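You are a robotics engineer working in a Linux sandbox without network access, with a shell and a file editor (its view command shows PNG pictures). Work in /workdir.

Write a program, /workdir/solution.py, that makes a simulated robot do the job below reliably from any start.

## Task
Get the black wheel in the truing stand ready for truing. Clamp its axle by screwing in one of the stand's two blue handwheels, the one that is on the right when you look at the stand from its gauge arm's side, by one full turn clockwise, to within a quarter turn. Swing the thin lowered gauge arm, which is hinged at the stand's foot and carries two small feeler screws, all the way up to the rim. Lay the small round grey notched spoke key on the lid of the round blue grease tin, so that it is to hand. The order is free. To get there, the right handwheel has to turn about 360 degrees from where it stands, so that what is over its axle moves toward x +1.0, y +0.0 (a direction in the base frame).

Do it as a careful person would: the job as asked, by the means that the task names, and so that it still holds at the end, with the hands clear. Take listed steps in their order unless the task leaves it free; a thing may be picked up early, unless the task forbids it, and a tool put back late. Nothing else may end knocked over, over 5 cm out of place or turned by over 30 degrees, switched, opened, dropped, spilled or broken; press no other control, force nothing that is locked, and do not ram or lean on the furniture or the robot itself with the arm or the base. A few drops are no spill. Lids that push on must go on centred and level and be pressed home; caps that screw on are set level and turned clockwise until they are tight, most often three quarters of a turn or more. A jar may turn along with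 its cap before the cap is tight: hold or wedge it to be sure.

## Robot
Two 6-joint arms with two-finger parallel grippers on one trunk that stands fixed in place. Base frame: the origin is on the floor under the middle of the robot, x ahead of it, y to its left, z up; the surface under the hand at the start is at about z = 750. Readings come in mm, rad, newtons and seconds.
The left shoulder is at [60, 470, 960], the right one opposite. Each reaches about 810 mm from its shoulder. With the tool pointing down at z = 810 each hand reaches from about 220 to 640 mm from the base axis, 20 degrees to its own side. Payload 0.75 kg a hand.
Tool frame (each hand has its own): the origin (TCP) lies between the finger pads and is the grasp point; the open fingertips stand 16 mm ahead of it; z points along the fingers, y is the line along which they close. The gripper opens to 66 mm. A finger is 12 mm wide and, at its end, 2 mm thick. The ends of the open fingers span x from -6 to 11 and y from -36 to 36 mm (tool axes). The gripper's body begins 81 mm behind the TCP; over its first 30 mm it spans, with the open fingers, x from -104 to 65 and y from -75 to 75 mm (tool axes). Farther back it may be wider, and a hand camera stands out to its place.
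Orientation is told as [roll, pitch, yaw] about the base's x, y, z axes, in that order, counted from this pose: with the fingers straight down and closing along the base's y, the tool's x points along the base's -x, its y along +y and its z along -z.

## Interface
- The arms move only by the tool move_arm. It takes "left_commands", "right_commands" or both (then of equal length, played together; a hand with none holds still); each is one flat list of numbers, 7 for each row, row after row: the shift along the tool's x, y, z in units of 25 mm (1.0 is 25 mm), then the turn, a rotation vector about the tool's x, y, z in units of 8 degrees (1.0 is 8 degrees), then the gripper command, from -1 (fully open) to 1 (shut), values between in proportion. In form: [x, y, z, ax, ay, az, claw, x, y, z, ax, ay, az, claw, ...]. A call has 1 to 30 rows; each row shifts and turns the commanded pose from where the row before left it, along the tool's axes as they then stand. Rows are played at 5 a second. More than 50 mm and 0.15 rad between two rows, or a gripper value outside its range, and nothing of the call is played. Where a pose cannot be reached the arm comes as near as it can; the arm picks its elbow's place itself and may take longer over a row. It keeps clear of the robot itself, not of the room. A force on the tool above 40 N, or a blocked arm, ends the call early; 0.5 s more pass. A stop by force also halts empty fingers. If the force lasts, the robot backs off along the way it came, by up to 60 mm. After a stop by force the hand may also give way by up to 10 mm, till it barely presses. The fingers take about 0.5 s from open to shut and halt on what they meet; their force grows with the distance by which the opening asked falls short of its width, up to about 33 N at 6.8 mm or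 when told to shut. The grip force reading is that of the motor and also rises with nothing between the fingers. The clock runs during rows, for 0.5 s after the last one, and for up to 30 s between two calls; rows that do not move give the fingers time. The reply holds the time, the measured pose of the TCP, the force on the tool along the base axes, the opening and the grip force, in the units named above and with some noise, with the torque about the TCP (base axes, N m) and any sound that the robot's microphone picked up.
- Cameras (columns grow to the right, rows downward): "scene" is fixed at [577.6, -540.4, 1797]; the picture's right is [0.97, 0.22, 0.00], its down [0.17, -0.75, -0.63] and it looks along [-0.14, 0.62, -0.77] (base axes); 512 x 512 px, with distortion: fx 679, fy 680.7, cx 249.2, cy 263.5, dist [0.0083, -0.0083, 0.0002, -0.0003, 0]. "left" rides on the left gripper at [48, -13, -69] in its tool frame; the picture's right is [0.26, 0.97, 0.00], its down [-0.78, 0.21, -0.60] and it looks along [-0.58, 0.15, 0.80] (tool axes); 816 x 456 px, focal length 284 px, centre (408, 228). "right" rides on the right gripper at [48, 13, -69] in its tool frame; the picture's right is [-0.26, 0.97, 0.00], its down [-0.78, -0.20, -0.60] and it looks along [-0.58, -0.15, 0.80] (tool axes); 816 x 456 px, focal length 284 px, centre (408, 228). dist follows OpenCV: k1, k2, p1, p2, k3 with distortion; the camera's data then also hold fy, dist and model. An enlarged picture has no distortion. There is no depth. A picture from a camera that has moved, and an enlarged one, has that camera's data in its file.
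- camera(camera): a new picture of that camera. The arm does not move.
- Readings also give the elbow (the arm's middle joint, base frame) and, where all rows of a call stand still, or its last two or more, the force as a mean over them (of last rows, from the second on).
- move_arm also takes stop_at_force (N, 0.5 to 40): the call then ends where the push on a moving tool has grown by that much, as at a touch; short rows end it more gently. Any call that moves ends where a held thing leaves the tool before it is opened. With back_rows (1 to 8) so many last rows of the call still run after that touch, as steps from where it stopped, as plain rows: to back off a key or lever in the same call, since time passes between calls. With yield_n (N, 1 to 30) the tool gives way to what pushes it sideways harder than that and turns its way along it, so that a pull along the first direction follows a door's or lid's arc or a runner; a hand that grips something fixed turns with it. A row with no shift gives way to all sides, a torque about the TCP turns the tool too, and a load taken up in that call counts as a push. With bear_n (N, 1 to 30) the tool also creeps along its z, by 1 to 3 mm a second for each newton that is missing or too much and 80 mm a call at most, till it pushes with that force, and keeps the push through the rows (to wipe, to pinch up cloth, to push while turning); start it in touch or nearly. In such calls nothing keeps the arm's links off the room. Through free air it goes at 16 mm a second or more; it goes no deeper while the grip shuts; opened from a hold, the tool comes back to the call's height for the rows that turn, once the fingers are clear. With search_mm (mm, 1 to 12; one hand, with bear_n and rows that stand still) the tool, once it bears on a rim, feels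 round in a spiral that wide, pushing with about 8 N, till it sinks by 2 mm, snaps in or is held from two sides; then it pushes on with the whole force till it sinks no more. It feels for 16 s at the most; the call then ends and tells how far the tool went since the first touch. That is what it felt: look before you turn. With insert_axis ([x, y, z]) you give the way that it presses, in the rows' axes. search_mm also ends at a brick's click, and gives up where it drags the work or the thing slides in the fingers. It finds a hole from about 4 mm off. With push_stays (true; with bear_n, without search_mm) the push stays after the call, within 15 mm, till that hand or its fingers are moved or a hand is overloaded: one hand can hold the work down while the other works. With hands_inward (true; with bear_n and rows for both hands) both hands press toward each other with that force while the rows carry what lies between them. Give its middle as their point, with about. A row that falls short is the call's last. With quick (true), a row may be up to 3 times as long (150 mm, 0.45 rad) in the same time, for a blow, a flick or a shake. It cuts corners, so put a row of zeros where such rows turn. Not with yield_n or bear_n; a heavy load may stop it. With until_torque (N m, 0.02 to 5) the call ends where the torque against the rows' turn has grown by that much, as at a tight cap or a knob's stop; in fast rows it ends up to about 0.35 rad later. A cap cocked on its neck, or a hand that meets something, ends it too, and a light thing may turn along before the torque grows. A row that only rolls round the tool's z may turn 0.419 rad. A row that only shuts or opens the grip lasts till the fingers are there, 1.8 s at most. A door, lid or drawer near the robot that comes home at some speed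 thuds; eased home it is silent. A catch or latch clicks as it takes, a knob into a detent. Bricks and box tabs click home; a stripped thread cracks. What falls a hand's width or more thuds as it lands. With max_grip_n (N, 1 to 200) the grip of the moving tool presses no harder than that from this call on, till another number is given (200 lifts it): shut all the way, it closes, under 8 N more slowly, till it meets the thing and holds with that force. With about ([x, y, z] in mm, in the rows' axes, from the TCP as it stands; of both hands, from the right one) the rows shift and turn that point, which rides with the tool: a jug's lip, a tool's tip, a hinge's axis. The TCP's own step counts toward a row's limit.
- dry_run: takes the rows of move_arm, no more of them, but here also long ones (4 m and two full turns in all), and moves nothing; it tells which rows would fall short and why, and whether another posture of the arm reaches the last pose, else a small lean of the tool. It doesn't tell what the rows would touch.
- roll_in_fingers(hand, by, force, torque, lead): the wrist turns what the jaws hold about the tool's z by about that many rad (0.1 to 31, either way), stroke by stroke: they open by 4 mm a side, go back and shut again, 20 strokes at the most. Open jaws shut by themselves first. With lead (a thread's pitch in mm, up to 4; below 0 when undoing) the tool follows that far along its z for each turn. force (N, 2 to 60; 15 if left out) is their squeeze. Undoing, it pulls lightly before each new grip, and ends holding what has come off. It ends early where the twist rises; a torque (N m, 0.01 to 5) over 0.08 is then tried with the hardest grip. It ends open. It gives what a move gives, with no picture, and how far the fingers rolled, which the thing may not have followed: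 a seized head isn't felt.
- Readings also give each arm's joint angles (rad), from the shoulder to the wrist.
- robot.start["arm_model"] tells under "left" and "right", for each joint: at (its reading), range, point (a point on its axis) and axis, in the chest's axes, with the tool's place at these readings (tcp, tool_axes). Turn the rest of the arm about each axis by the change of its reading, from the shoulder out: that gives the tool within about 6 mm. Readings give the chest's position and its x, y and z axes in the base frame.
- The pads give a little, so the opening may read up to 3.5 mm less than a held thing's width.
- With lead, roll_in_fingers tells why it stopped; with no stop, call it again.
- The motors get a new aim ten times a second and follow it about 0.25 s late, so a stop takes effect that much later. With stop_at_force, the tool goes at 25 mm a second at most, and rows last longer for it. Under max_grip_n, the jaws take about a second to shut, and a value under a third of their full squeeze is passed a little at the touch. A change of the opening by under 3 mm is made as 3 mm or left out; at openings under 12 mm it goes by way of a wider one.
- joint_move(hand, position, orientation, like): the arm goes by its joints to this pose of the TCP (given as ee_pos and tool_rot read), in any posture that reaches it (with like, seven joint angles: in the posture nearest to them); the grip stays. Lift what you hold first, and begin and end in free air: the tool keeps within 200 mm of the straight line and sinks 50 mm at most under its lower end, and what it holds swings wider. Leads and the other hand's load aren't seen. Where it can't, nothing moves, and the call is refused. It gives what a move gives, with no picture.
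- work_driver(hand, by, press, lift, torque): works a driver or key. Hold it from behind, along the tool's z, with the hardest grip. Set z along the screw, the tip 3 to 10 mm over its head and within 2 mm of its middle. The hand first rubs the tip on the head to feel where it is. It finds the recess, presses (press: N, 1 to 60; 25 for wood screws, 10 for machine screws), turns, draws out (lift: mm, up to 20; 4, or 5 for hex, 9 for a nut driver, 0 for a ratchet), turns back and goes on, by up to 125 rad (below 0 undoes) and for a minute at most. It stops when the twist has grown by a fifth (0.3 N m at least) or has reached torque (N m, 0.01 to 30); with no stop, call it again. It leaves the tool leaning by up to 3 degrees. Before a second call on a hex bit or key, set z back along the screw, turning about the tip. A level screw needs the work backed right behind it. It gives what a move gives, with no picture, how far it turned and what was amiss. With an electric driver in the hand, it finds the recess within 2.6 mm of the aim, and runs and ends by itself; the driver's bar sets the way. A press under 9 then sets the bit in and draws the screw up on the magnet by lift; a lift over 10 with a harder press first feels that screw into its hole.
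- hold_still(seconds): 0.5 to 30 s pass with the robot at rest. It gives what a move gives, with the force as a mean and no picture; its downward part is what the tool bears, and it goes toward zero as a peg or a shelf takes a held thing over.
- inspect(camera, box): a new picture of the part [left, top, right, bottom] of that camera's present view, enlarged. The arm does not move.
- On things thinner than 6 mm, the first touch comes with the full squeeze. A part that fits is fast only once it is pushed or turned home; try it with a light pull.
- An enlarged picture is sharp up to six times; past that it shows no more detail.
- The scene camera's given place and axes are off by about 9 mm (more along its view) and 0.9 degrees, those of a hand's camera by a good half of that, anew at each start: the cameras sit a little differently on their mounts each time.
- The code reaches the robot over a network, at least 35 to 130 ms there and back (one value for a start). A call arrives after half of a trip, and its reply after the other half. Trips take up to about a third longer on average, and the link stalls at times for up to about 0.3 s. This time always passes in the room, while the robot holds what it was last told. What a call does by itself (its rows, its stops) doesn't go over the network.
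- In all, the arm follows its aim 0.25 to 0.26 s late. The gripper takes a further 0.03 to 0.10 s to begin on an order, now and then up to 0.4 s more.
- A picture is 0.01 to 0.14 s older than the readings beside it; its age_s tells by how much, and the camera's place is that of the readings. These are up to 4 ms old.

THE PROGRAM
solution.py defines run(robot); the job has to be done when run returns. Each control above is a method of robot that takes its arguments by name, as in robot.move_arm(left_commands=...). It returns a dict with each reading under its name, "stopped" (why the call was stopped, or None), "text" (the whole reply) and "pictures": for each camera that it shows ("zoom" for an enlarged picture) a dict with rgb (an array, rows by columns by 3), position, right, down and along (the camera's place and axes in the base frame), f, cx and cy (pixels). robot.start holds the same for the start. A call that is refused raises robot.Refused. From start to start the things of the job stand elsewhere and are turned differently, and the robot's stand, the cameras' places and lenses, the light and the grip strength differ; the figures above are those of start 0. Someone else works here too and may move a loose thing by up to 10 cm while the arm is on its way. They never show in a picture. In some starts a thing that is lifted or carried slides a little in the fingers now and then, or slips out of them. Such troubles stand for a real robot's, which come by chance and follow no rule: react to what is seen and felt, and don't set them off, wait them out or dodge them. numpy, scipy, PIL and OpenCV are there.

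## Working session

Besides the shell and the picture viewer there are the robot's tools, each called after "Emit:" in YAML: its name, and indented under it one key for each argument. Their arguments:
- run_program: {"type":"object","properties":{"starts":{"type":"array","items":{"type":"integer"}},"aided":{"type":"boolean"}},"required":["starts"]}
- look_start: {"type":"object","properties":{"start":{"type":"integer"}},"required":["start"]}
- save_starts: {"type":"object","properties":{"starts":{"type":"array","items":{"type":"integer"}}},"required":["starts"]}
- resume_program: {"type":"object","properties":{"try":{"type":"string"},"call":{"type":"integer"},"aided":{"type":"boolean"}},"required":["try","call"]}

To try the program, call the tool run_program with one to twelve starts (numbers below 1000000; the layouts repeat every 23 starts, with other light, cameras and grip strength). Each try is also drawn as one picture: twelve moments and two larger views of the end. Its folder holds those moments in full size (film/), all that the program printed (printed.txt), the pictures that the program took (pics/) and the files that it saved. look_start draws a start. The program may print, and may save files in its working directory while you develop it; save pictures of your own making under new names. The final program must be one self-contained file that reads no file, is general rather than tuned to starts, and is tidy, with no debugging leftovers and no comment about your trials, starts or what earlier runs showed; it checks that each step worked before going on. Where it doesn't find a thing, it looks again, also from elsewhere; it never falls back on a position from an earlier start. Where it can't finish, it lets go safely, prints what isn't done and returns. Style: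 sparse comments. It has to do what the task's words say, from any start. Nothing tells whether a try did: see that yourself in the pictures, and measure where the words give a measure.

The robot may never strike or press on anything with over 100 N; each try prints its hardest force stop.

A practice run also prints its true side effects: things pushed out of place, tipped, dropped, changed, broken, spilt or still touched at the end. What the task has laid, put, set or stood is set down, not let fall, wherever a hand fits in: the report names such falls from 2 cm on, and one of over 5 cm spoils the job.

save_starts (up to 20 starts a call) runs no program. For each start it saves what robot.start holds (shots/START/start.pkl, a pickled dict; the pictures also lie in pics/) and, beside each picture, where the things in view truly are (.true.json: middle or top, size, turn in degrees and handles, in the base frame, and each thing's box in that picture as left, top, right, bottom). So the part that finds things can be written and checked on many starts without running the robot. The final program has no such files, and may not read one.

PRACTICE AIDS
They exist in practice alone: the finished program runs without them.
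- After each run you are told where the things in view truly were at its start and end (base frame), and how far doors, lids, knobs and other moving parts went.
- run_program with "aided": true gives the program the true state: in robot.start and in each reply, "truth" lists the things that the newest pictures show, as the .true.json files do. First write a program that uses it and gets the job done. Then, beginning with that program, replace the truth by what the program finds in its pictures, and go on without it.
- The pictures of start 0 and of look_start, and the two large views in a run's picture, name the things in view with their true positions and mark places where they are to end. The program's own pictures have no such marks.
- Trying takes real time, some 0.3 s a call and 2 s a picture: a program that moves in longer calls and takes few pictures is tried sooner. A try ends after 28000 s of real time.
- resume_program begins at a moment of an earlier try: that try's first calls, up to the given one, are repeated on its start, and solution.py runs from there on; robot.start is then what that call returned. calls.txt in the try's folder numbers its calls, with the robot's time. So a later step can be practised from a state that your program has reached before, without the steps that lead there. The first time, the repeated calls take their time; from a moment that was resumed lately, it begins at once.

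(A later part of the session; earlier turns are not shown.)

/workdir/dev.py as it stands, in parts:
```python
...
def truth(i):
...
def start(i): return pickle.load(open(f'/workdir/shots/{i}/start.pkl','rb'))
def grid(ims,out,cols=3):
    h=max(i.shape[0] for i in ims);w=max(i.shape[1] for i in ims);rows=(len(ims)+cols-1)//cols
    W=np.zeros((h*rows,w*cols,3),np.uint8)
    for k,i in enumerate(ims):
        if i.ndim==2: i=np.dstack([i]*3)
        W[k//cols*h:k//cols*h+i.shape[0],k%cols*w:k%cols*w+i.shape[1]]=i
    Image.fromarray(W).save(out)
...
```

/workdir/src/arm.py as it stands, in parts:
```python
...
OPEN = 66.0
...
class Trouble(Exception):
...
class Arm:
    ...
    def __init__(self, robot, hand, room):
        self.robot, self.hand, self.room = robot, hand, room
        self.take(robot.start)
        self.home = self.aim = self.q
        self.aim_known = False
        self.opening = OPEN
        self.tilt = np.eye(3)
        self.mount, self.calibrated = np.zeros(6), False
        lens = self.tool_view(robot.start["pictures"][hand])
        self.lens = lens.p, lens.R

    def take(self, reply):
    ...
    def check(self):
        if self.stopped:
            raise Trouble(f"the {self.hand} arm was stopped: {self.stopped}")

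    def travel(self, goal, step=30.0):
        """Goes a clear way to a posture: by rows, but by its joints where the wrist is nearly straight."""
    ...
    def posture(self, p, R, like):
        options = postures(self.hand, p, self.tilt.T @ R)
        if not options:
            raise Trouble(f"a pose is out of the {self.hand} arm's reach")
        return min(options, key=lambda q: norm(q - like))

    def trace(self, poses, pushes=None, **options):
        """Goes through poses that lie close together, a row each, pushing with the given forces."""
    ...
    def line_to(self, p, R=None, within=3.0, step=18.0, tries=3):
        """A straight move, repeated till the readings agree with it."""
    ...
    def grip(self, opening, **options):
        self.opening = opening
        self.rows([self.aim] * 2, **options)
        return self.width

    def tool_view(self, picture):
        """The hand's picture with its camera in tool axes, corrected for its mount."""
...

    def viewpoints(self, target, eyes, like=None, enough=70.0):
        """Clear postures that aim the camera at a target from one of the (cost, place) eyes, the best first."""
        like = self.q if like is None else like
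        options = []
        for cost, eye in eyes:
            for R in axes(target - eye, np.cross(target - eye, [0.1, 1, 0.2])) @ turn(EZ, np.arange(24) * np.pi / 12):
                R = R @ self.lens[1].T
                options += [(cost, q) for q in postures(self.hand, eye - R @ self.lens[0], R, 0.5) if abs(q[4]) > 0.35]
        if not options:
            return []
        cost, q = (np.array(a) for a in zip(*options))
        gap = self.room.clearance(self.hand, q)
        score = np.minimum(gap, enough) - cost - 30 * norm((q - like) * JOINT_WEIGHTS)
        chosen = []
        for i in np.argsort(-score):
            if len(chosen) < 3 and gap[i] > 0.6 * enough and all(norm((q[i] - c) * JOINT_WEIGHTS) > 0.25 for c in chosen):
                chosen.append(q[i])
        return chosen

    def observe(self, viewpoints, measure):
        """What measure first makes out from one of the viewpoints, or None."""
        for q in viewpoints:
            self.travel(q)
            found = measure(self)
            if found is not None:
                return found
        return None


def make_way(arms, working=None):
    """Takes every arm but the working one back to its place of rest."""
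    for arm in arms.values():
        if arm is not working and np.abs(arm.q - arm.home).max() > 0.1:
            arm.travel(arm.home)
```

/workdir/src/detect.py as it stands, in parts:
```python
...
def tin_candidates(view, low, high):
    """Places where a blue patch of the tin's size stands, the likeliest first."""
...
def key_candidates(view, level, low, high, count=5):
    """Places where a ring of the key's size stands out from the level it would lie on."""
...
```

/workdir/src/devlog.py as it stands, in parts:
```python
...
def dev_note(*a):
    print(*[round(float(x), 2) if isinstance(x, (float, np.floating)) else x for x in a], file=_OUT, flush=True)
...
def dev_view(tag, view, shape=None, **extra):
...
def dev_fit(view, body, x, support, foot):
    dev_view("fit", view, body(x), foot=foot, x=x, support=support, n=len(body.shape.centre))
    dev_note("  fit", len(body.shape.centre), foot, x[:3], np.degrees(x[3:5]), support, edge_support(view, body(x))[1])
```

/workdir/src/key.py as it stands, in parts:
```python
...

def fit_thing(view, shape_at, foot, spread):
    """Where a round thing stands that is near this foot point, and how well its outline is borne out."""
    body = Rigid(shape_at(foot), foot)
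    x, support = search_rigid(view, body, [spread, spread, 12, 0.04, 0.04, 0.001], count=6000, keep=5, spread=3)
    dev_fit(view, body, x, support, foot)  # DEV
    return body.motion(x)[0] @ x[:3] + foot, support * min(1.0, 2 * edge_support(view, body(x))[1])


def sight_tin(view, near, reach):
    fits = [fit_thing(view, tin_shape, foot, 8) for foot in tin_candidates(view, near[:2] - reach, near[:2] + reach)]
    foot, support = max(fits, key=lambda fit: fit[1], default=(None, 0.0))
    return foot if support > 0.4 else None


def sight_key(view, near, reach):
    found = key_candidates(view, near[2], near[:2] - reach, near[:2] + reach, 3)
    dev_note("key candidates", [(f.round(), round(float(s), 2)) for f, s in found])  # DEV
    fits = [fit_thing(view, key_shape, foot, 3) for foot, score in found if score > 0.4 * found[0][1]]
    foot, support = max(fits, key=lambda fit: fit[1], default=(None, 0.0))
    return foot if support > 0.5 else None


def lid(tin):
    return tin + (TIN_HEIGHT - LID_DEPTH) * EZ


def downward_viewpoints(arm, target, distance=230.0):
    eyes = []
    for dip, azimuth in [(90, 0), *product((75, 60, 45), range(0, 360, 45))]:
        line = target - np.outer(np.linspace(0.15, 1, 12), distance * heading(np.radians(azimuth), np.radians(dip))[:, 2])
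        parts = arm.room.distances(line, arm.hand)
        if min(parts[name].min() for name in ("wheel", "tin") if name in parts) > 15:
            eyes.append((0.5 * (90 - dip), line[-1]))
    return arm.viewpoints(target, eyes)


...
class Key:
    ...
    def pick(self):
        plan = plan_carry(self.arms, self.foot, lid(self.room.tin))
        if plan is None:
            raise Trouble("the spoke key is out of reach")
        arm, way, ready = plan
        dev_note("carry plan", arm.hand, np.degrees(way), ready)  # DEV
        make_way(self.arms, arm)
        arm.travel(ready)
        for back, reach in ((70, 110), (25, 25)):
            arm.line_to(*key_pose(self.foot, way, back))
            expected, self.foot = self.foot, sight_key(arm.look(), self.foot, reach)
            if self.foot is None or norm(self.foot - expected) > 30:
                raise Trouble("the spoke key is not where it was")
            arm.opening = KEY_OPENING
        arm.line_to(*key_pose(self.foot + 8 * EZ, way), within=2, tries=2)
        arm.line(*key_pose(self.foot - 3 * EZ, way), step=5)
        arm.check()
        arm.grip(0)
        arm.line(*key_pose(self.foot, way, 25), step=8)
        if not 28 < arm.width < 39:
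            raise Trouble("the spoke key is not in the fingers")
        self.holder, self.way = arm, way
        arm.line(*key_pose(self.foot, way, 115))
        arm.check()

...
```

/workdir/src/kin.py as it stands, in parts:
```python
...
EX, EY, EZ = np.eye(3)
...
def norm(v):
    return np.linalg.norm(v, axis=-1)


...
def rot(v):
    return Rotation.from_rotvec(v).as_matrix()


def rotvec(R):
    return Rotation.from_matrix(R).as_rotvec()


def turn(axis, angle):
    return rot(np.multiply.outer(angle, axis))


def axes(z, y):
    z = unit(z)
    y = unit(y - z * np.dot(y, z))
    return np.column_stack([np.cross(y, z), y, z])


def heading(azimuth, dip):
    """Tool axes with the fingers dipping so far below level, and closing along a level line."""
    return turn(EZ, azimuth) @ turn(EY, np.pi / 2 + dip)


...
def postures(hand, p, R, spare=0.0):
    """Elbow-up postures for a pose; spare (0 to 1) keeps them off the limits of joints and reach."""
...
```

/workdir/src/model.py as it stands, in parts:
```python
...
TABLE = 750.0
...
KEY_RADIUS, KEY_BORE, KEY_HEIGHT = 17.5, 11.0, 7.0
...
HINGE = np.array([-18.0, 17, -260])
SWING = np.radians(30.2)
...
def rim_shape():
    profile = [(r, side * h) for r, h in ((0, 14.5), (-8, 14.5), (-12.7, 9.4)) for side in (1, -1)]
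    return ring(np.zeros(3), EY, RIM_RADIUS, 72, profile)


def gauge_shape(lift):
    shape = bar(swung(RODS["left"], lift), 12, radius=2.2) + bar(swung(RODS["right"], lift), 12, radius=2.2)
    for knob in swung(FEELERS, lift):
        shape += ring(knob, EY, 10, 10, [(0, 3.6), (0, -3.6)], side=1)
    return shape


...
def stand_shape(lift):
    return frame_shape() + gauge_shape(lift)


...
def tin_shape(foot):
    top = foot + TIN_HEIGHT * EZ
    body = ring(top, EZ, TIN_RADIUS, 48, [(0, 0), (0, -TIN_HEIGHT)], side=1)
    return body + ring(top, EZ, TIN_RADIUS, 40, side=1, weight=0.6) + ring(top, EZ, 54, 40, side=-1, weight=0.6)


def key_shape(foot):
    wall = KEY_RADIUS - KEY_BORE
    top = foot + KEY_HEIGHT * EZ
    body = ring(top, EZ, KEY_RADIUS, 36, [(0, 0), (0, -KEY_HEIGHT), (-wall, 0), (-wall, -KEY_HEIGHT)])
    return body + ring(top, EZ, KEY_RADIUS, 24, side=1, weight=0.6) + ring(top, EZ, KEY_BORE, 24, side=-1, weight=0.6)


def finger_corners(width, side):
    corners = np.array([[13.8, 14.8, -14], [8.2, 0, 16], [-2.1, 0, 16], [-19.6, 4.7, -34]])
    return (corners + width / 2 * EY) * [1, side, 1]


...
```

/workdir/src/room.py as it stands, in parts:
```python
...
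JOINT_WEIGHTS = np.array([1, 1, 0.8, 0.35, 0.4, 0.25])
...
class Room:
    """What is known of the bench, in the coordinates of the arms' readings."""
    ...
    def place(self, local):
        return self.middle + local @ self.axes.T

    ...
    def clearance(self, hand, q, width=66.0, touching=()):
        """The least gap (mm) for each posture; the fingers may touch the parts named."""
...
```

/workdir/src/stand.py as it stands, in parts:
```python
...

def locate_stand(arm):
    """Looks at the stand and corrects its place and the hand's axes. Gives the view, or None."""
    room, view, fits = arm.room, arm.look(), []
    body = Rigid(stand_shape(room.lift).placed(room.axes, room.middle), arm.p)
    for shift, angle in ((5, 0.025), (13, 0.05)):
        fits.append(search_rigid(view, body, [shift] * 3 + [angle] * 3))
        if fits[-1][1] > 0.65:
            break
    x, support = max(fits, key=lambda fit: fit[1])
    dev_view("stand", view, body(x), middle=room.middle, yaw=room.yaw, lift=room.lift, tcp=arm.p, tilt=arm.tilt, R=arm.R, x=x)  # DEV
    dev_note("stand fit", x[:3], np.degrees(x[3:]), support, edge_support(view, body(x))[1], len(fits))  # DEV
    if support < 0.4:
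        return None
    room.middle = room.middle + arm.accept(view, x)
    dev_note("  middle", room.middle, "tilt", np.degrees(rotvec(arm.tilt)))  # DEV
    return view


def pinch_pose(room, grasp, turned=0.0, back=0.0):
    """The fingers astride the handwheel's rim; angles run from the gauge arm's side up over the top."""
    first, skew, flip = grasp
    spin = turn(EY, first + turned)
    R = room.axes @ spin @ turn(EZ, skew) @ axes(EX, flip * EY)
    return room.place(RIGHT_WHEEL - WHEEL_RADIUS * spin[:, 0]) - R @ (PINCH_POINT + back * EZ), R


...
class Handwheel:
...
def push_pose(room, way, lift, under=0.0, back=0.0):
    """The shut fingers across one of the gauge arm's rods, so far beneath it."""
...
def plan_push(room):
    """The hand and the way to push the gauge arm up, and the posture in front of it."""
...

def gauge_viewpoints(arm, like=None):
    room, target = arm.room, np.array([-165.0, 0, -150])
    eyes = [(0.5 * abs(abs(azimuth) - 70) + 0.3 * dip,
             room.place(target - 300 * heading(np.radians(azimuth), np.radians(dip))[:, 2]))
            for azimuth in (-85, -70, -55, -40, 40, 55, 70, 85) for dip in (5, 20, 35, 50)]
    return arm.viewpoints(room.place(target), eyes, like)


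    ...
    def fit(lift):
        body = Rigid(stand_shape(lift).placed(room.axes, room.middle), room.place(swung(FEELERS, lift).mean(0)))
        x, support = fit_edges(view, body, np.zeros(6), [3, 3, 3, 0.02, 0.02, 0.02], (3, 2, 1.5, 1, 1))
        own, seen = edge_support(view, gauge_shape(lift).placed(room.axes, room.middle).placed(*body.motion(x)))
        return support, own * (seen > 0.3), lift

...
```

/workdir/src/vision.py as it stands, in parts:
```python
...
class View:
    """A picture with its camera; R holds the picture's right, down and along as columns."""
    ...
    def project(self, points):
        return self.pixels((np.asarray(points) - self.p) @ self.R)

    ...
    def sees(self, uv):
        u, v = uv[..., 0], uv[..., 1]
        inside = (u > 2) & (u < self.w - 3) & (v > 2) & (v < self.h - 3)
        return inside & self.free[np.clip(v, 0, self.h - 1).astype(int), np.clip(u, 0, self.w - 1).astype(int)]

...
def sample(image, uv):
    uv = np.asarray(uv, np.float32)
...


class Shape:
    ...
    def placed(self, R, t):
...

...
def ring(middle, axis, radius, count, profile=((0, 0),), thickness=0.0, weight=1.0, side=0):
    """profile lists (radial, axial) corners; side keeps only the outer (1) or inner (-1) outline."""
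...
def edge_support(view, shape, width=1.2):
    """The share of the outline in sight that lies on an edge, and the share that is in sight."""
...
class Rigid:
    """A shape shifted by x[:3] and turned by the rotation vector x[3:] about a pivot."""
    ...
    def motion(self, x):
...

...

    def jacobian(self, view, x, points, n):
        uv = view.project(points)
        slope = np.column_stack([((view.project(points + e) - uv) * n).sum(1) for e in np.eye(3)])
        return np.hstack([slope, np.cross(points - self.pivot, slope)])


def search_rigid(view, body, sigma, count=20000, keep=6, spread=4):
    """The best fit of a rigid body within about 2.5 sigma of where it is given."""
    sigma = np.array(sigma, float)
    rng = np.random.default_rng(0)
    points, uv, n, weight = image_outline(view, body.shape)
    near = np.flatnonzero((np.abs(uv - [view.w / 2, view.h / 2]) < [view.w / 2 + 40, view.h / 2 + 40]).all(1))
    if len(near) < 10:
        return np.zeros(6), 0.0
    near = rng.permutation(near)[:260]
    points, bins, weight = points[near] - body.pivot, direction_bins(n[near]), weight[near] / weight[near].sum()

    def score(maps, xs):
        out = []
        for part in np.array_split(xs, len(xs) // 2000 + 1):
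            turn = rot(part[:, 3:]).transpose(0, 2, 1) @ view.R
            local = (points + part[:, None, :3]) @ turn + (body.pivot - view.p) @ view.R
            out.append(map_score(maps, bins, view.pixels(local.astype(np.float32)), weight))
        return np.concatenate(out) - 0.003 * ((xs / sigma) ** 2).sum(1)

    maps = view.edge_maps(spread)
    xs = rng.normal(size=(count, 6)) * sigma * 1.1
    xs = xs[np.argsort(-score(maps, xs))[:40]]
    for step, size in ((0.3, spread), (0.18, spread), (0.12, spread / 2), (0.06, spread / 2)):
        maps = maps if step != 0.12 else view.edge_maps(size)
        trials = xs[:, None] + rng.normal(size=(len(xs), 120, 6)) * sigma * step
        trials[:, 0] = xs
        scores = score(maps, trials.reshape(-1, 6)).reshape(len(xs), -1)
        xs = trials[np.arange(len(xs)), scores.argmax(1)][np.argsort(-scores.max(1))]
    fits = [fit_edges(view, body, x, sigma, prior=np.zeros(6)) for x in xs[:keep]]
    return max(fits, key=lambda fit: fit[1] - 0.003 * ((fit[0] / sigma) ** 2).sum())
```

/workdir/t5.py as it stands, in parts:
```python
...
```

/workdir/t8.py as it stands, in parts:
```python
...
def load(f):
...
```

View /workdir/o.png

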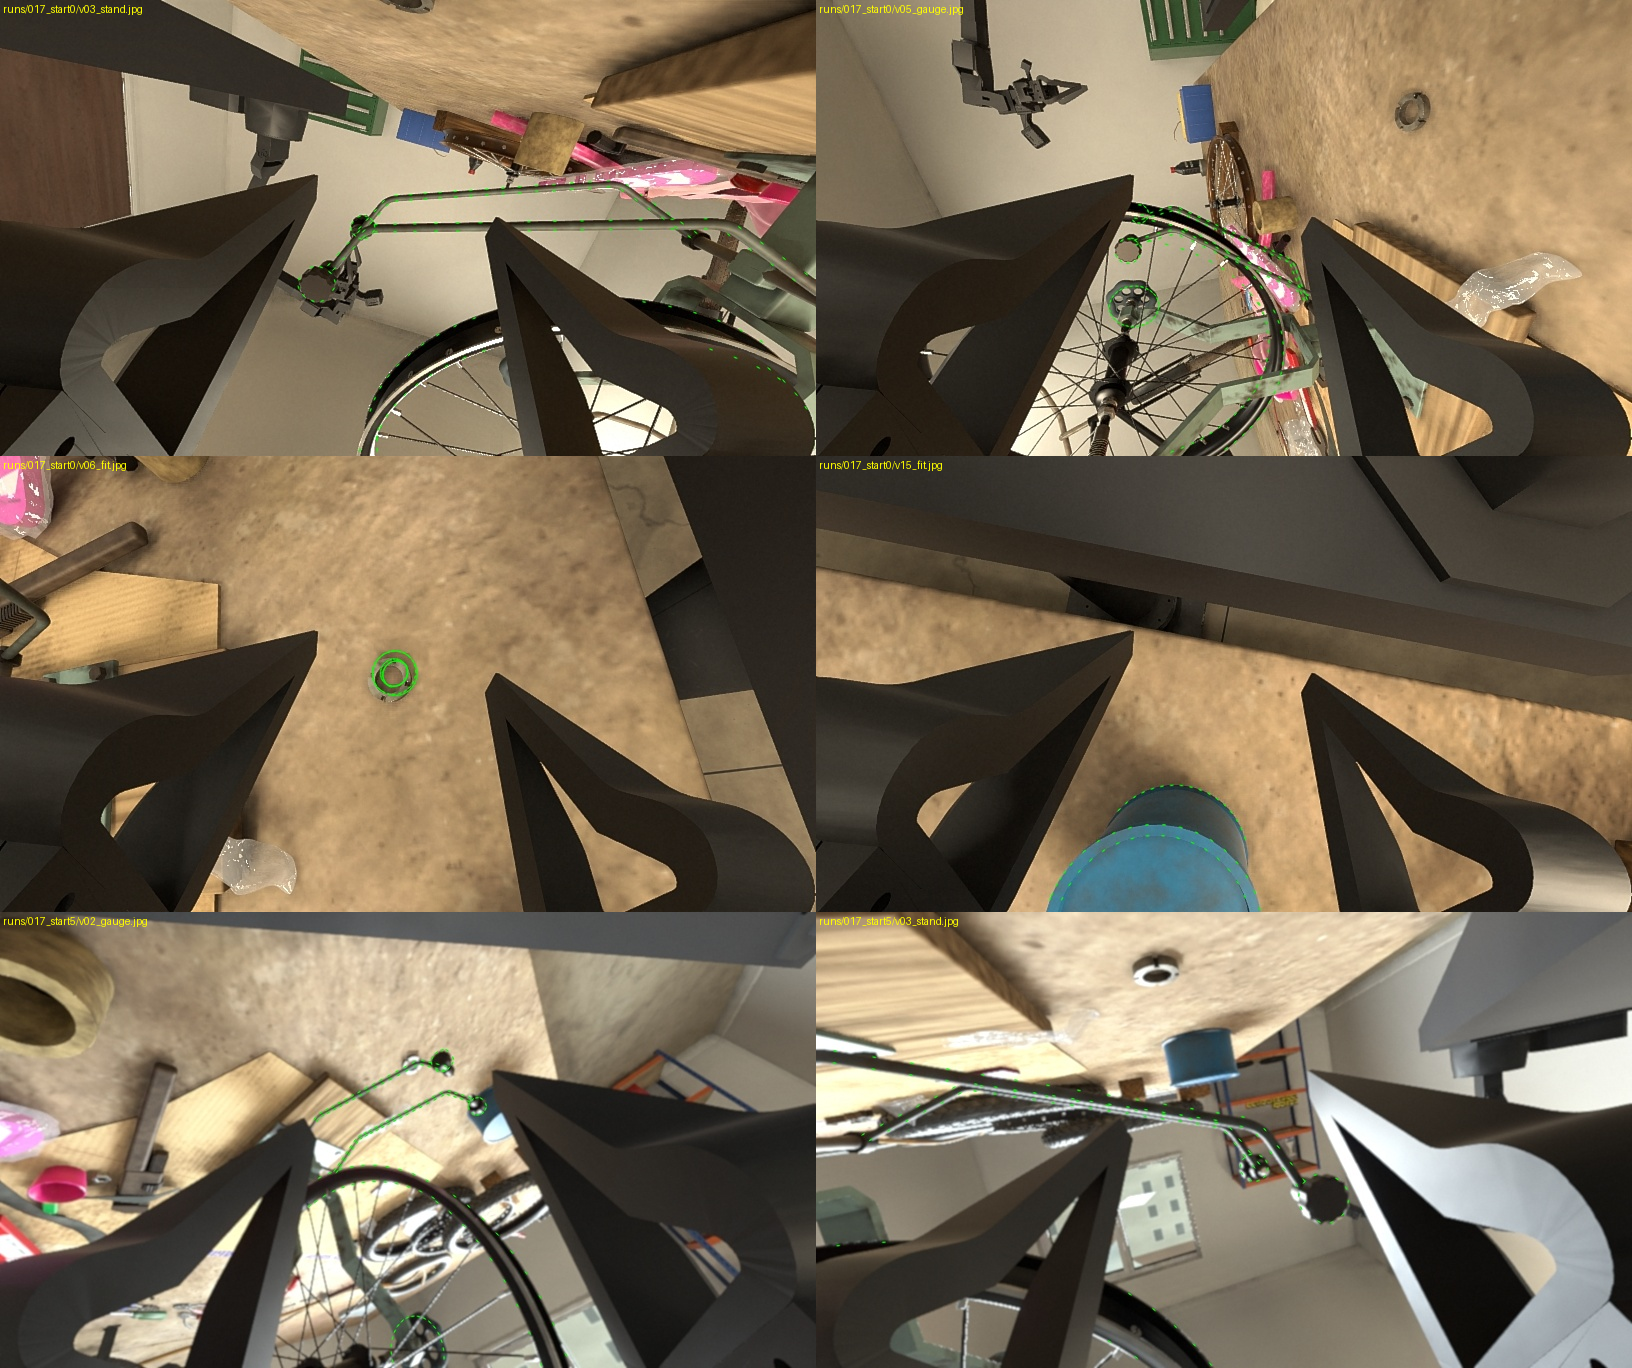

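```bash
cd /workdir && cat >> dev.py <<'EOF'
def loadview(f):
    from vision import View
    d,extra=pickle.load(open(f,'rb'))
    rgb=cv2.imdecode(d['rgb'],1)
    v=View(dict(rgb=rgb,position=d['p'],right=d['R'][:,0],down=d['R'][:,1],along=d['R'][:,2],f=d['f'][0],fy=d['f'][1],cx=d['c'][0],cy=d['c'][1],dist=d['k']))
    v.free=np.unpackbits(d['free'])[:v.h*v.w].reshape(v.h,v.w).astype(bool)
    return v,extra
def crop(im,uv,r,size=320,k=1):
    M=np.array([[size/(2*r*k),0,size/2-(uv[0]+.5)*size/(2*r)],[0,size/(2*r*k),size/2-(uv[1]+.5)*size/(2*r)]])
    return cv2.warpAffine(im,M,(size,size),flags=cv2.INTER_CUBIC)
EOF
cat > t12.py <<'EOF'
from dev import *
from model import *
ims=[]
for f in ['017_start0/v06','017_start0/v09','017_start0/v12','017_start5/v07','017_start5/v08']:
    v,e=loadview(f'runs/{f}_fit.pkl'); uv=v.project(e['foot']+4*EZ); r=284*30/np.linalg.norm(e['foot']-v.p)
    ims.append(crop(v.rgb,uv,r,400))
v,e=loadview('runs/017_start5/v03_stand.pkl'); ims.append(crop(v.rgb,(341,60),40,400))
grid(ims,'o.png',3)
EOF
python3 t12.py
```

```text
(no output)
```

View /workdir/o.png

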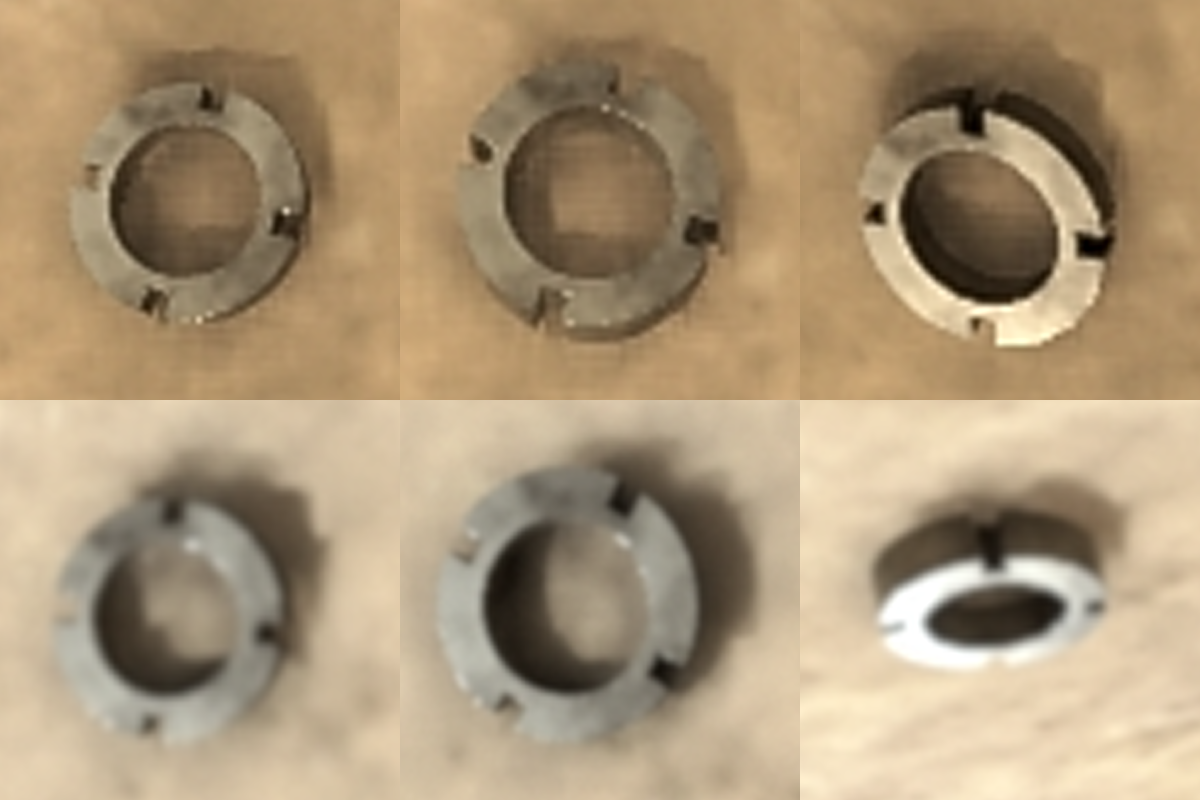

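```bash
cd /workdir && cat >> src/detect.py <<'EOF'


def fit_key(view, foot):
    """Where the key near this foot point lies, found by its top being greyer than the bench or the lid."""
    rgb = np.log(view.rgb.astype(np.float32) + 12)
    greyness = cv2.GaussianBlur(rgb[..., 2] - rgb[..., 0], (0, 0), 0.7) * (-0.5 if foot[2] > TABLE + 40 else 1)
    angle = np.arange(48) * np.pi / 24
    spokes = np.column_stack([np.cos(angle), np.sin(angle), 0 * angle])
    sight = foot + KEY_HEIGHT * EZ - view.p
    pixel = norm(sight) / view.f[0]
    frame = axes(sight, view.R[:, 1]) * [1, 1, 0.25 * norm(sight) / KEY_RADIUS]
    rng, best = np.random.default_rng(0), np.zeros(6)
    for spread, gap in ((3, 2.5), (1.5, 2), (0.8, 1.2 * pixel + 0.4), (0.4, 1.2 * pixel), (0.2, 1.2 * pixel)):
        x = best + rng.normal(size=(500, 6)) * spread * [1, 1, 1, 0.03, 0.03, 0]
        radii = np.array([KEY_RADIUS - gap, KEY_BORE + gap, KEY_RADIUS + gap, KEY_BORE - gap])
        points = (radii[:, None, None] * spokes).reshape(-1, 3) @ rot(x[:, 3:]).transpose(0, 2, 1)
        uv = view.project(view.p + sight + (x[:, :3] @ frame.T)[:, None] + points)
        (on, off), seen = np.split(sample(greyness, uv), 2, 1), np.logical_and(*np.split(view.sees(uv), 2, 1))
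        contrast = (np.tanh((on - off) / 0.15) * seen).sum(1) / np.maximum(seen.sum(1), 60)
        i = np.argmax(contrast - 3 * (x[:, 3:] ** 2).sum(1))
        best, support = x[i], contrast[i]
    return foot + frame @ best[:3], support
EOF
cat > t12.py <<'EOF'
from dev import *
from detect import *
import time
def dk(v,foot,size=300):
    uv=v.project(foot+4*EZ); r=v.f[0]*28/np.linalg.norm(foot-v.p)
    a=np.arange(60)*np.pi/30; sp=np.column_stack([np.cos(a),np.sin(a),0*a])
    im=crop(v.rgb,uv,r,size)
    for R in (KEY_RADIUS,KEY_BORE):
        for p in (v.project(foot+KEY_HEIGHT*EZ+R*sp)-uv)*size/(2*r)+size/2-.5: cv2.circle(im,tuple((p*16).astype(int)),16,(0,255,0),-1,cv2.LINE_AA,4)
    return im
if __name__=='__main__':
  ims=[]
  for f in sorted(glob.glob('runs/017*/v*_fit.pkl')):
    v,e=loadview(f)
    if e['n']!=84: continue
    t=time.time(); foot,s=fit_key(v,e['foot']); print(f,e['foot'],foot,round(s,2),round(time.time()-t,2))
    if s>.3: ims.append(dk(v,foot))
  for i in range(40):
    s=start(i);T=truth(i)
    for c in ('left','right'):
        v=View(s['pictures'][c]); k=T['key']*[1,1,0]+750*EZ
        if not v.sees(v.project(k)): continue
        cs=key_candidates(v,750,k[:2]-40,k[:2]+40,1)
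        if not cs or cs[0][1]<.15: continue
        foot,sc=fit_key(v,cs[0][0]); print(i,c,(foot-k).round(),round(sc,2)); ims.append(dk(v,foot))
  grid(ims[:24],'o.png',6)
EOF
python3 t12.py
```

```text
runs/017_start0/v06_fit.pkl [405.   33.5 750. ] [405.58  34.71 753.05] 0.68 0.04
runs/017_start0/v07_fit.pkl [730.5 347.  750. ] [723.55 353.66 749.61] 0.29 0.03
runs/017_start0/v08_fit.pkl [688.5 342.5 750. ] [712.4  353.66 718.99] 0.23 0.03
runs/017_start0/v09_fit.pkl [406.07  31.65 750.  ] [407.28  32.58 750.52] 0.64 0.03
runs/017_start0/v10_fit.pkl [193.57  91.46 750.  ] [186.96  83.22 735.76] 0.13 0.03
runs/017_start0/v11_fit.pkl [195.07 118.46 750.  ] [208.11 111.96 796.73] 0.21 0.03
runs/017_start0/v12_fit.pkl [406.29  22.86 750.  ] [404.29  22.18 758.07] 0.81 0.03
runs/017_start0/v13_fit.pkl [195.3    9.16 750.  ] [190.08   8.84 735.14] 0.16 0.04
runs/017_start0/v14_fit.pkl [ 91.8  -71.84 750.  ] [ 98.56 -66.24 753.51] 0.07 0.03
runs/017_start0/v16_fit.pkl [194.84 305.24 750.  ] [192.06 303.78 764.56] 0.15 0.03
runs/017_start0/v17_fit.pkl [227.84 444.74 750.  ] [225.54 427.59 785.52] 0.07 0.04
runs/017_start0/v18_fit.pkl [280.34 254.24 750.  ] [275.59 250.03 737.45] 0.05 0.03
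runs/017_start0/v19_fit.pkl [ 501.02 -345.93  750.  ] [ 496.93 -339.47  750.7 ] 0.1 0.04
runs/017_start0/v20_fit.pkl [ 220.52 -143.43  750.  ] [ 220.01 -140.95  746.7 ] 0.06 0.03
runs/017_start0/v21_fit.pkl [ 323.02 -112.13  750.  ] [ 322.02 -118.36  750.67] 0.03 0.04
runs/017_start0/v22_fit.pkl [ 398.02 -334.13  750.  ] [ 391.38 -316.26  763.55] 0.06 0.03
runs/017_start0/v23_fit.pkl [ 275.02 -373.13  750.  ] [ 273.06 -351.18  772.18] 0.03 0.03
runs/017_start5/v07_fit.pkl [ 366.  -251.5  750. ] [ 370.93 -251.46  750.3 ] 0.57 0.03
runs/017_start5/v08_fit.pkl [ 370.21 -250.38  746.98] [ 373.47 -249.45  752.34] 0.58 0.04
0 left [ 24. -13. -23.] 0.76
0 right [-24.  15.  -4.] 1.0
1 left [ 27.   7. -27.] 0.71
2 left [ 30.  -7. -14.] 0.69
5 right [ 15.  57. -14.] 0.66
9 left [ -1.  17. -38.] 0.75
10 left [ -3. -28.   5.] 0.78
10 right [ 30. -10. -41.] 0.82
15 right [ 21. -29. -23.] 0.49
16 right [ 23.   8. -10.] 0.89
17 left [-14. -14. -10.] 0.81
18 right [ 13. -13. -13.] 0.77
19 left [ 32.  -2. -22.] 0.59
23 left [  9. -21. -16.] 0.58
24 left [ 22.   5. -26.] 0.76
25 left [30.  8. -5.] 0.67
28 right [ 9. 43. -9.] 0.76
32 left [ -4.  12. -46.] 0.77
33 left [ -1. -27.  14.] 0.85
33 right [ 28. -19. -40.] 0.91
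38 right [ 14. -25.   2.] 0.52
39 right [14.  8. -9.] 0.95
```

View /workdir/o.png

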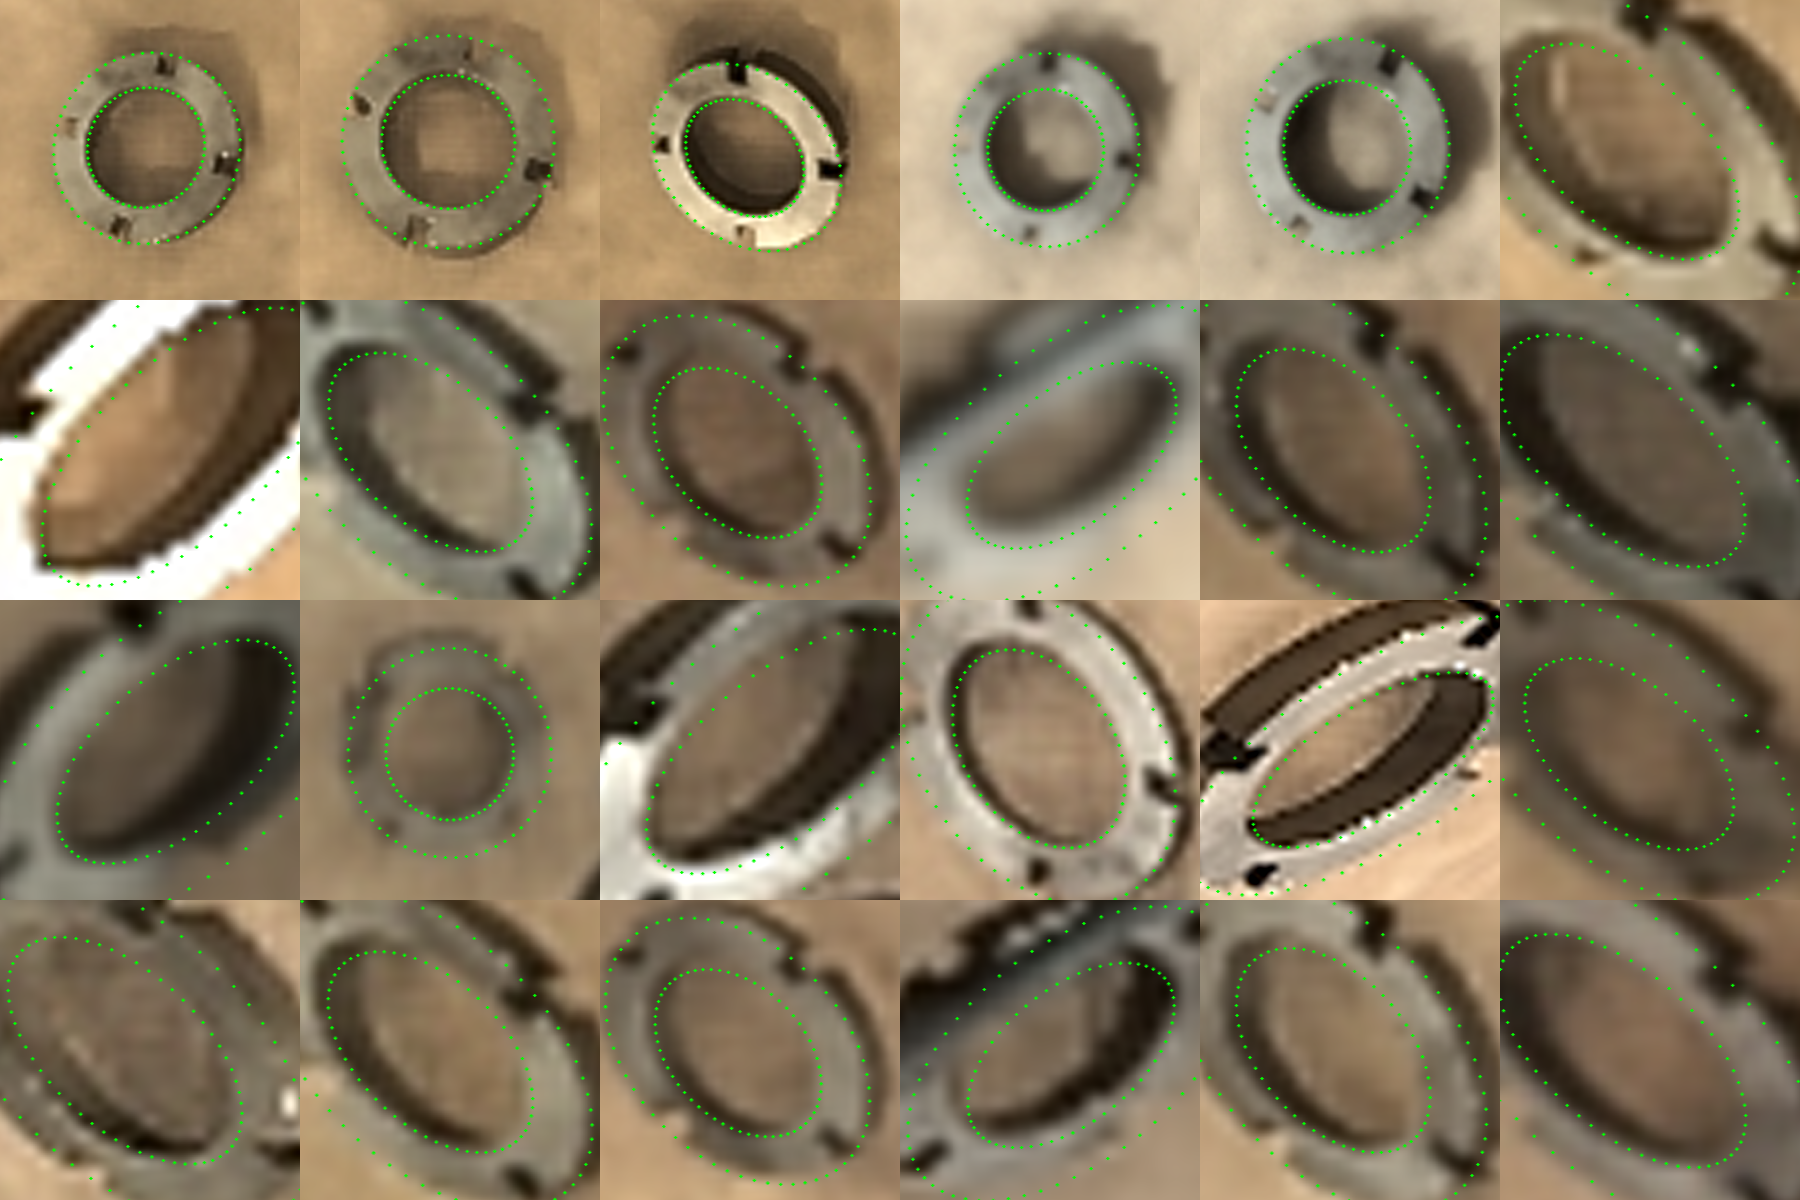

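```bash
cd /workdir && python3 - <<'EOF'
import re
def sub(path,old,new):
    s=open(path).read(); assert s.count(old)==1,(path,old,s.count(old)); open(path,'w').write(s.replace(old,new))
V='src/vision.py'
sub(V,'''        return np.hstack([slope, np.cross(points - self.pivot, slope)])
''','''        R, t = self.motion(x)
        flex = self.flex((points - t) @ R) @ R.T
        return np.hstack([slope, np.cross(points - self.pivot, slope), (flex * slope).sum(2).T])
''')
sub(V,'''    def jacobian(self, view, x, points, n):
''','''    def flex(self, points):
        """How these points move with each further entry of x."""
        return np.zeros((0, *points.shape))

    def jacobian(self, view, x, points, n):
''')
sub(V,'''        return np.zeros(6), 0.0
    near = rng.permutation(near)[:260]
''','''        return 0 * sigma, 0.0
    near = rng.permutation(near)[:260]
    flex = body.flex(points[near])
''')
sub(V,'''            turn = rot(part[:, 3:]).transpose(0, 2, 1) @ view.R
            local = (points + part[:, None, :3]) @ turn + (body.pivot - view.p) @ view.R
''','''            moved = points + part[:, None, :3] + np.tensordot(part[:, 6:], flex, 1)
            local = moved @ (rot(part[:, 3:6]).transpose(0, 2, 1) @ view.R) + (body.pivot - view.p) @ view.R
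''')
sub(V,'size=(count, 6)','size=(count, len(sigma))')
sub(V,'size=(len(xs), 120, 6)','size=(len(xs), 120, len(sigma))')
sub(V,'trials.reshape(-1, 6)','trials.reshape(-1, len(sigma))')
sub(V,'prior=np.zeros(6))','prior=0 * sigma)')
sub('src/detect.py','rgb = np.log(view.rgb.astype(np.float32) + 12)','rgb = np.log(view.rgb.astype(np.float32) + 6)')
s=open('src/model.py').read(); a=s.index('def key_shape'); b=s.index('def finger_corners'); open('src/model.py','w').write(s[:a]+s[b:])
A='src/arm.py'
sub(A,'''        lens = self.tool_view(robot.start["pictures"][hand])
        self.lens = lens.p, lens.R
''','''        self.lens = self.tool_view(robot.start["pictures"][hand])
''')
s=open(A).read(); a=s.index('    def viewpoints'); b=s.index('    def observe')
s=s[:a]+'''    def viewpoints(self, target, eyes, like=None, show=None):
        """Clear postures that aim the camera at a target from one of the (cost, place) eyes, the best first.

        The points to show are kept in sight, and from behind the fingers, as far as can be."""
        like, lens = self.q if like is None else like, self.lens
        options = []
        for (cost, eye), nod in product(eyes, [0.0] if show is None else [0.0, -0.35]):
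            for R in axes(target - eye, np.cross(target - eye, [0.1, 1, 0.2])) @ turn(EZ, np.arange(24) * np.pi / 12):
                R = R @ turn(EX, nod) @ lens.R.T
                p = eye - R @ lens.p
                shown = 0 if show is None else lens.sees(lens.project((show - p) @ R)).mean()
                options += [(cost - 120 * shown, q) for q in postures(self.hand, p, R, 0.5) if abs(q[4]) > 0.35]
        if not options:
            return []
        cost, q = (np.array(a) for a in zip(*options))
        gap = self.room.clearance(self.hand, q)
        score = np.minimum(gap, 70) - cost - 30 * norm((q - like) * JOINT_WEIGHTS)
        chosen = []
        for i in np.argsort(-score):
            if len(chosen) < 3 and gap[i] > 42 and all(norm((q[i] - c) * JOINT_WEIGHTS) > 0.25 for c in chosen):
                chosen.append(q[i])
        return chosen

'''+s[b:]
open(A,'w').write(s)

S='src/stand.py'
s=open(S).read(); a=s.index('def locate_stand'); b=s.index('def pinch_pose')
s=s[:a]+'''class StandModel(Rigid):
    """The stand where it is thought to be; x[6] lifts its gauge arm further."""

    def __init__(self, room, lift, pivot):
        self.axes, self.middle, self.lift = room.axes, room.middle, lift
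        super().__init__(stand_shape(lift).placed(room.axes, room.middle), pivot)

    def __call__(self, x, part=stand_shape):
        return part(self.lift + x[6]).placed(self.axes, self.middle).placed(*self.motion(x))

    def flex(self, points):
        local = (points - self.middle) @ self.axes
        on_gauge = np.abs(np.abs(local[:, 1:2]) - 60) < 42
        return ((on_gauge * np.cross(EY, local - HINGE)) @ self.axes.T)[None]


def locate_stand(arm, lifts=None, unsure=0.015):
    """Looks at the stand and corrects its place and the hand's axes. Gives the view, or None.

    With lifts to start from, the gauge arm has to be made out too, and its lift is noted."""
    room, view, fits = arm.room, arm.look(), []
    for lift, (shift, angle) in product(lifts or [room.lift], ((5, 0.025), (13, 0.05))):
        body = StandModel(room, lift, arm.p)
        x, support = search_rigid(view, body, [shift] * 3 + [angle] * 3 + [unsure])
        own, seen = edge_support(view, body(x, gauge_shape))
        fits.append((min(support, own * (seen > 0.3)) if lifts else support, x, body))
        if fits[-1][0] > 0.65:
            break
    support, x, body = max(fits, key=lambda fit: fit[0])
    dev_view("stand", view, body(x), middle=room.middle, yaw=room.yaw, lift=room.lift, tcp=arm.p, tilt=arm.tilt, R=arm.R, x=x, truth=dict(_T))  # DEV
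    dev_note("stand fit", x[:3], np.degrees(x[3:6]), support, edge_support(view, body(x))[1], len(fits), "gauge", 30.2 - np.degrees(body.lift + x[6]), *edge_support(view, body(x, gauge_shape)))  # DEV
    if support < 0.4:
        return None
    room.middle = room.middle + arm.accept(view, x)
    if lifts:
        room.lift = body.lift + x[6]
    dev_note("  middle", room.middle, "tilt", np.degrees(rotvec(arm.tilt)))  # DEV
    return view


'''+s[b:]
a=s.index('def gauge_viewpoints')
s=s[:a]+'''def measure_gauge(arm, like):
    room, target = arm.room, np.array([-165.0, 0, -150])
    eyes = [(0.5 * abs(abs(azimuth) - 70) + 0.3 * dip,
             room.place(target - 300 * heading(np.radians(azimuth), np.radians(dip))[:, 2]))
            for azimuth in (-85, -70, -55, -40, 40, 55, 70, 85) for dip in (5, 20, 35, 50)]
    show = room.place((rim_shape() + gauge_shape(room.lift)).centre[::3])
    lifts = [room.lift, *np.radians([0, 30, 10, 20])]
    if arm.observe(arm.viewpoints(room.place(target), eyes, like, show), lambda arm: locate_stand(arm, lifts, 0.04)) is None:
        raise Trouble("the gauge arm can't be made out")


def push_gauge(arm, way, ready, goal, touch):
    """Pushes the gauge arm up to a lift and gives where the TCP then was; touch is where it last was so."""
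    room = arm.room
    off = np.zeros(3) if touch is None else touch - push_pose(room, way, room.lift)[0]

    def pose(*station):
        p, R = push_pose(room, way, *station)
        return p + off, R

    arm.travel(arm.posture(*pose(room.lift, 18, 70), ready))
    if touch is None and locate_stand(arm) is None:
        raise Trouble("the gauge arm is not where it was")
    arm.grip(0)
    arm.line_to(*pose(room.lift, 18, 40), within=4)
    arm.line_to(*pose(room.lift, 18), within=4)
    lifts = np.linspace(room.lift, goal, int((goal - room.lift) / 0.05) + 2)
    arm.trace([pose(room.lift, 12), pose(room.lift, 6)] + [pose(lift) for lift in lifts])
    touch, room.lift = arm.p, goal
    arm.trace([pose(goal, under, back) for under, back in ((5, 0), (12, 0), (18, 10), (18, 40), (18, 70))])
    arm.check()
    arm.opening = OPEN
    return touch


def raise_gauge(arms):
    """Brings the feelers up to the rim in steps, as the gauge arm can swing past it."""
    room, touch = arms["right"].room, None
    way, ready = plan_push(room)
    dev_note("push plan", way[0], np.degrees(way[1:]), ready)  # DEV
    arm = arms[way[0]]
    make_way(arms, arm)
    for _ in range(7):
        expected = room.lift
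        measure_gauge(arm, ready)
        if room.lift > SWING + np.radians(0.2):
            return
        if abs(room.lift - expected) > 0.12:
            touch = None
        touch = push_gauge(arm, way, ready, SWING + np.radians(-4 if touch is None else 1.2), touch)
    raise Trouble("the gauge arm is not all the way up")
'''
open(S,'w').write(s)

K='src/key.py'
s=open(K).read(); a=s.index('def fit_thing'); b=s.index('def lid(')
s=s[:a]+'''def sight_tin(view, near, reach):
    """The foot of the tin if it is seen within reach of a point, else None."""
    fits = []
    for foot in tin_candidates(view, near[:2] - reach, near[:2] + reach):
        body = Rigid(tin_shape(foot), foot)
        x, support = search_rigid(view, body, [9, 9, 9, 0.04, 0.04, 0.001], count=8000, keep=5)
        dev_fit(view, body, x, support, foot)  # DEV
        top = lid(foot) + x[:3] - body.pivot
        fits.append((rot(x[3:]) @ top + body.pivot - lid(0), support * min(1.0, 3 * edge_support(view, body(x))[1])))
    foot, support = max(fits, key=lambda fit: fit[1], default=(None, 0.0))
    return foot if support > 0.4 else None


def sight_key(view, near, reach):
    """The foot of the key if it is seen within reach of a point, else None."""
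    found = key_candidates(view, near[2], near[:2] - reach, near[:2] + reach) if reach else []
    fits = [fit_key(view, foot) for foot in [near] + [foot for foot, _ in found]]
    foot, support = max(fits, key=lambda fit: fit[1])
    dev_key(view, near, fits, foot, support)  # DEV
    return foot if support > 0.38 else None


'''+s[b:]
s=s.replace("    return arm.viewpoints(target, eyes)\n","""    around = ring(target, EZ, 90, 8).centre
    return arm.viewpoints(target, eyes, show=np.vstack([around, (around + 2 * target) / 3]))
""")
s=s.replace("((70, 110), (25, 25))","((70, 110), (25, 0))")
open(K,'w').write(s)
s=open('src/devlog.py').read()
s+='''def dev_key(view, near, fits, foot, support):
    dev_view("key", view, ring(foot + KEY_HEIGHT * EZ, EZ, KEY_RADIUS, 24) + ring(foot + KEY_HEIGHT * EZ, EZ, KEY_BORE, 16), near=near, foot=foot, support=support)
    dev_note("  key", near, "->", foot, support, np.array([100 * f[1] for f in fits]).round())
'''
open('src/devlog.py','w').write(s)
EOF
python3 build.py stand key main; cat > t13.py <<'EOF'
from t5 import *
import stand,builtins
from stand import *
builtins._T={}
builtins.dev_note=lambda *a:print(*[round(float(x),2) if isinstance(x,(float,np.floating)) else x for x in a])
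class FA:
    def look(s): return s.view
    def accept(s,v,x): return x[:3]
for f in sorted(glob.glob('runs/017*/v*_stand.pkl')):
    v,e=loadview(f); a=FA(); a.view=v; a.p=e['tcp']; a.room=Room(e['middle'],e['yaw']); a.room.lift=e['lift']; a.tilt=np.eye(3); a.R=None
    t=time.time(); print(f); locate_stand(a,[e['lift']],0.04); print('   ',round(time.time()-t,1))
EOF
python3 t13.py
```

```text
runs/017_start0/v01_stand.pkl
stand fit [ -6.64 -11.7   -0.11] [-1.32 -0.83 -2.53] 0.71 0.56 1 gauge 30.17 0.71 0.67
  middle [ 642.51    4.93 1098.29] tilt [0. 0. 0.]
    1.2
runs/017_start0/v03_stand.pkl
stand fit [-2.99 -1.96  4.61] [-0.95 -0.59 -1.09] 0.68 0.47 1 gauge 30.08 0.69 0.94
  middle [ 639.5     2.82 1102.93] tilt [0. 0. 0.]
    1.0
runs/017_start0/v04_stand.pkl
stand fit [ 3.4   0.51 -3.01] [-0.2  -0.53 -1.07] 0.68 0.57 1 gauge -4.28 0.68 0.81
  middle [ 642.68    3.41 1101.05] tilt [0. 0. 0.]
    1.1
runs/017_start5/v01_stand.pkl
stand fit [21.15  2.19  1.78] [-0.2  -2.2  -0.64] 0.72 0.52 1 gauge 29.47 0.77 0.91
  middle [ 483.27 -465.77 1100.18] tilt [0. 0. 0.]
    1.1
runs/017_start5/v03_stand.pkl
stand fit [ 1.48 -2.76 -0.81] [-3.15  4.09 -0.7 ] 0.61 0.39 2 gauge 32.21 0.62 0.91
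  middle [ 483.76 -466.11 1097.79] tilt [0. 0. 0.]
    1.8
runs/017_start5/v04_stand.pkl
stand fit [ 4.42  4.71 11.9 ] [-1.02 -2.   -1.78] 0.58 0.54 2 gauge -3.87 0.58 0.91
  middle [ 486.7  -462.59 1099.24] tilt [0. 0. 0.]
    2.1
runs/017_start5/v05_stand.pkl
stand fit [ 5.55  6.65 11.01] [-0.86 -2.79 -1.19] 0.49 0.53 2 gauge -3.77 0.49 0.95
  middle [ 487.83 -460.64 1098.35] tilt [0. 0. 0.]
    2.3
```

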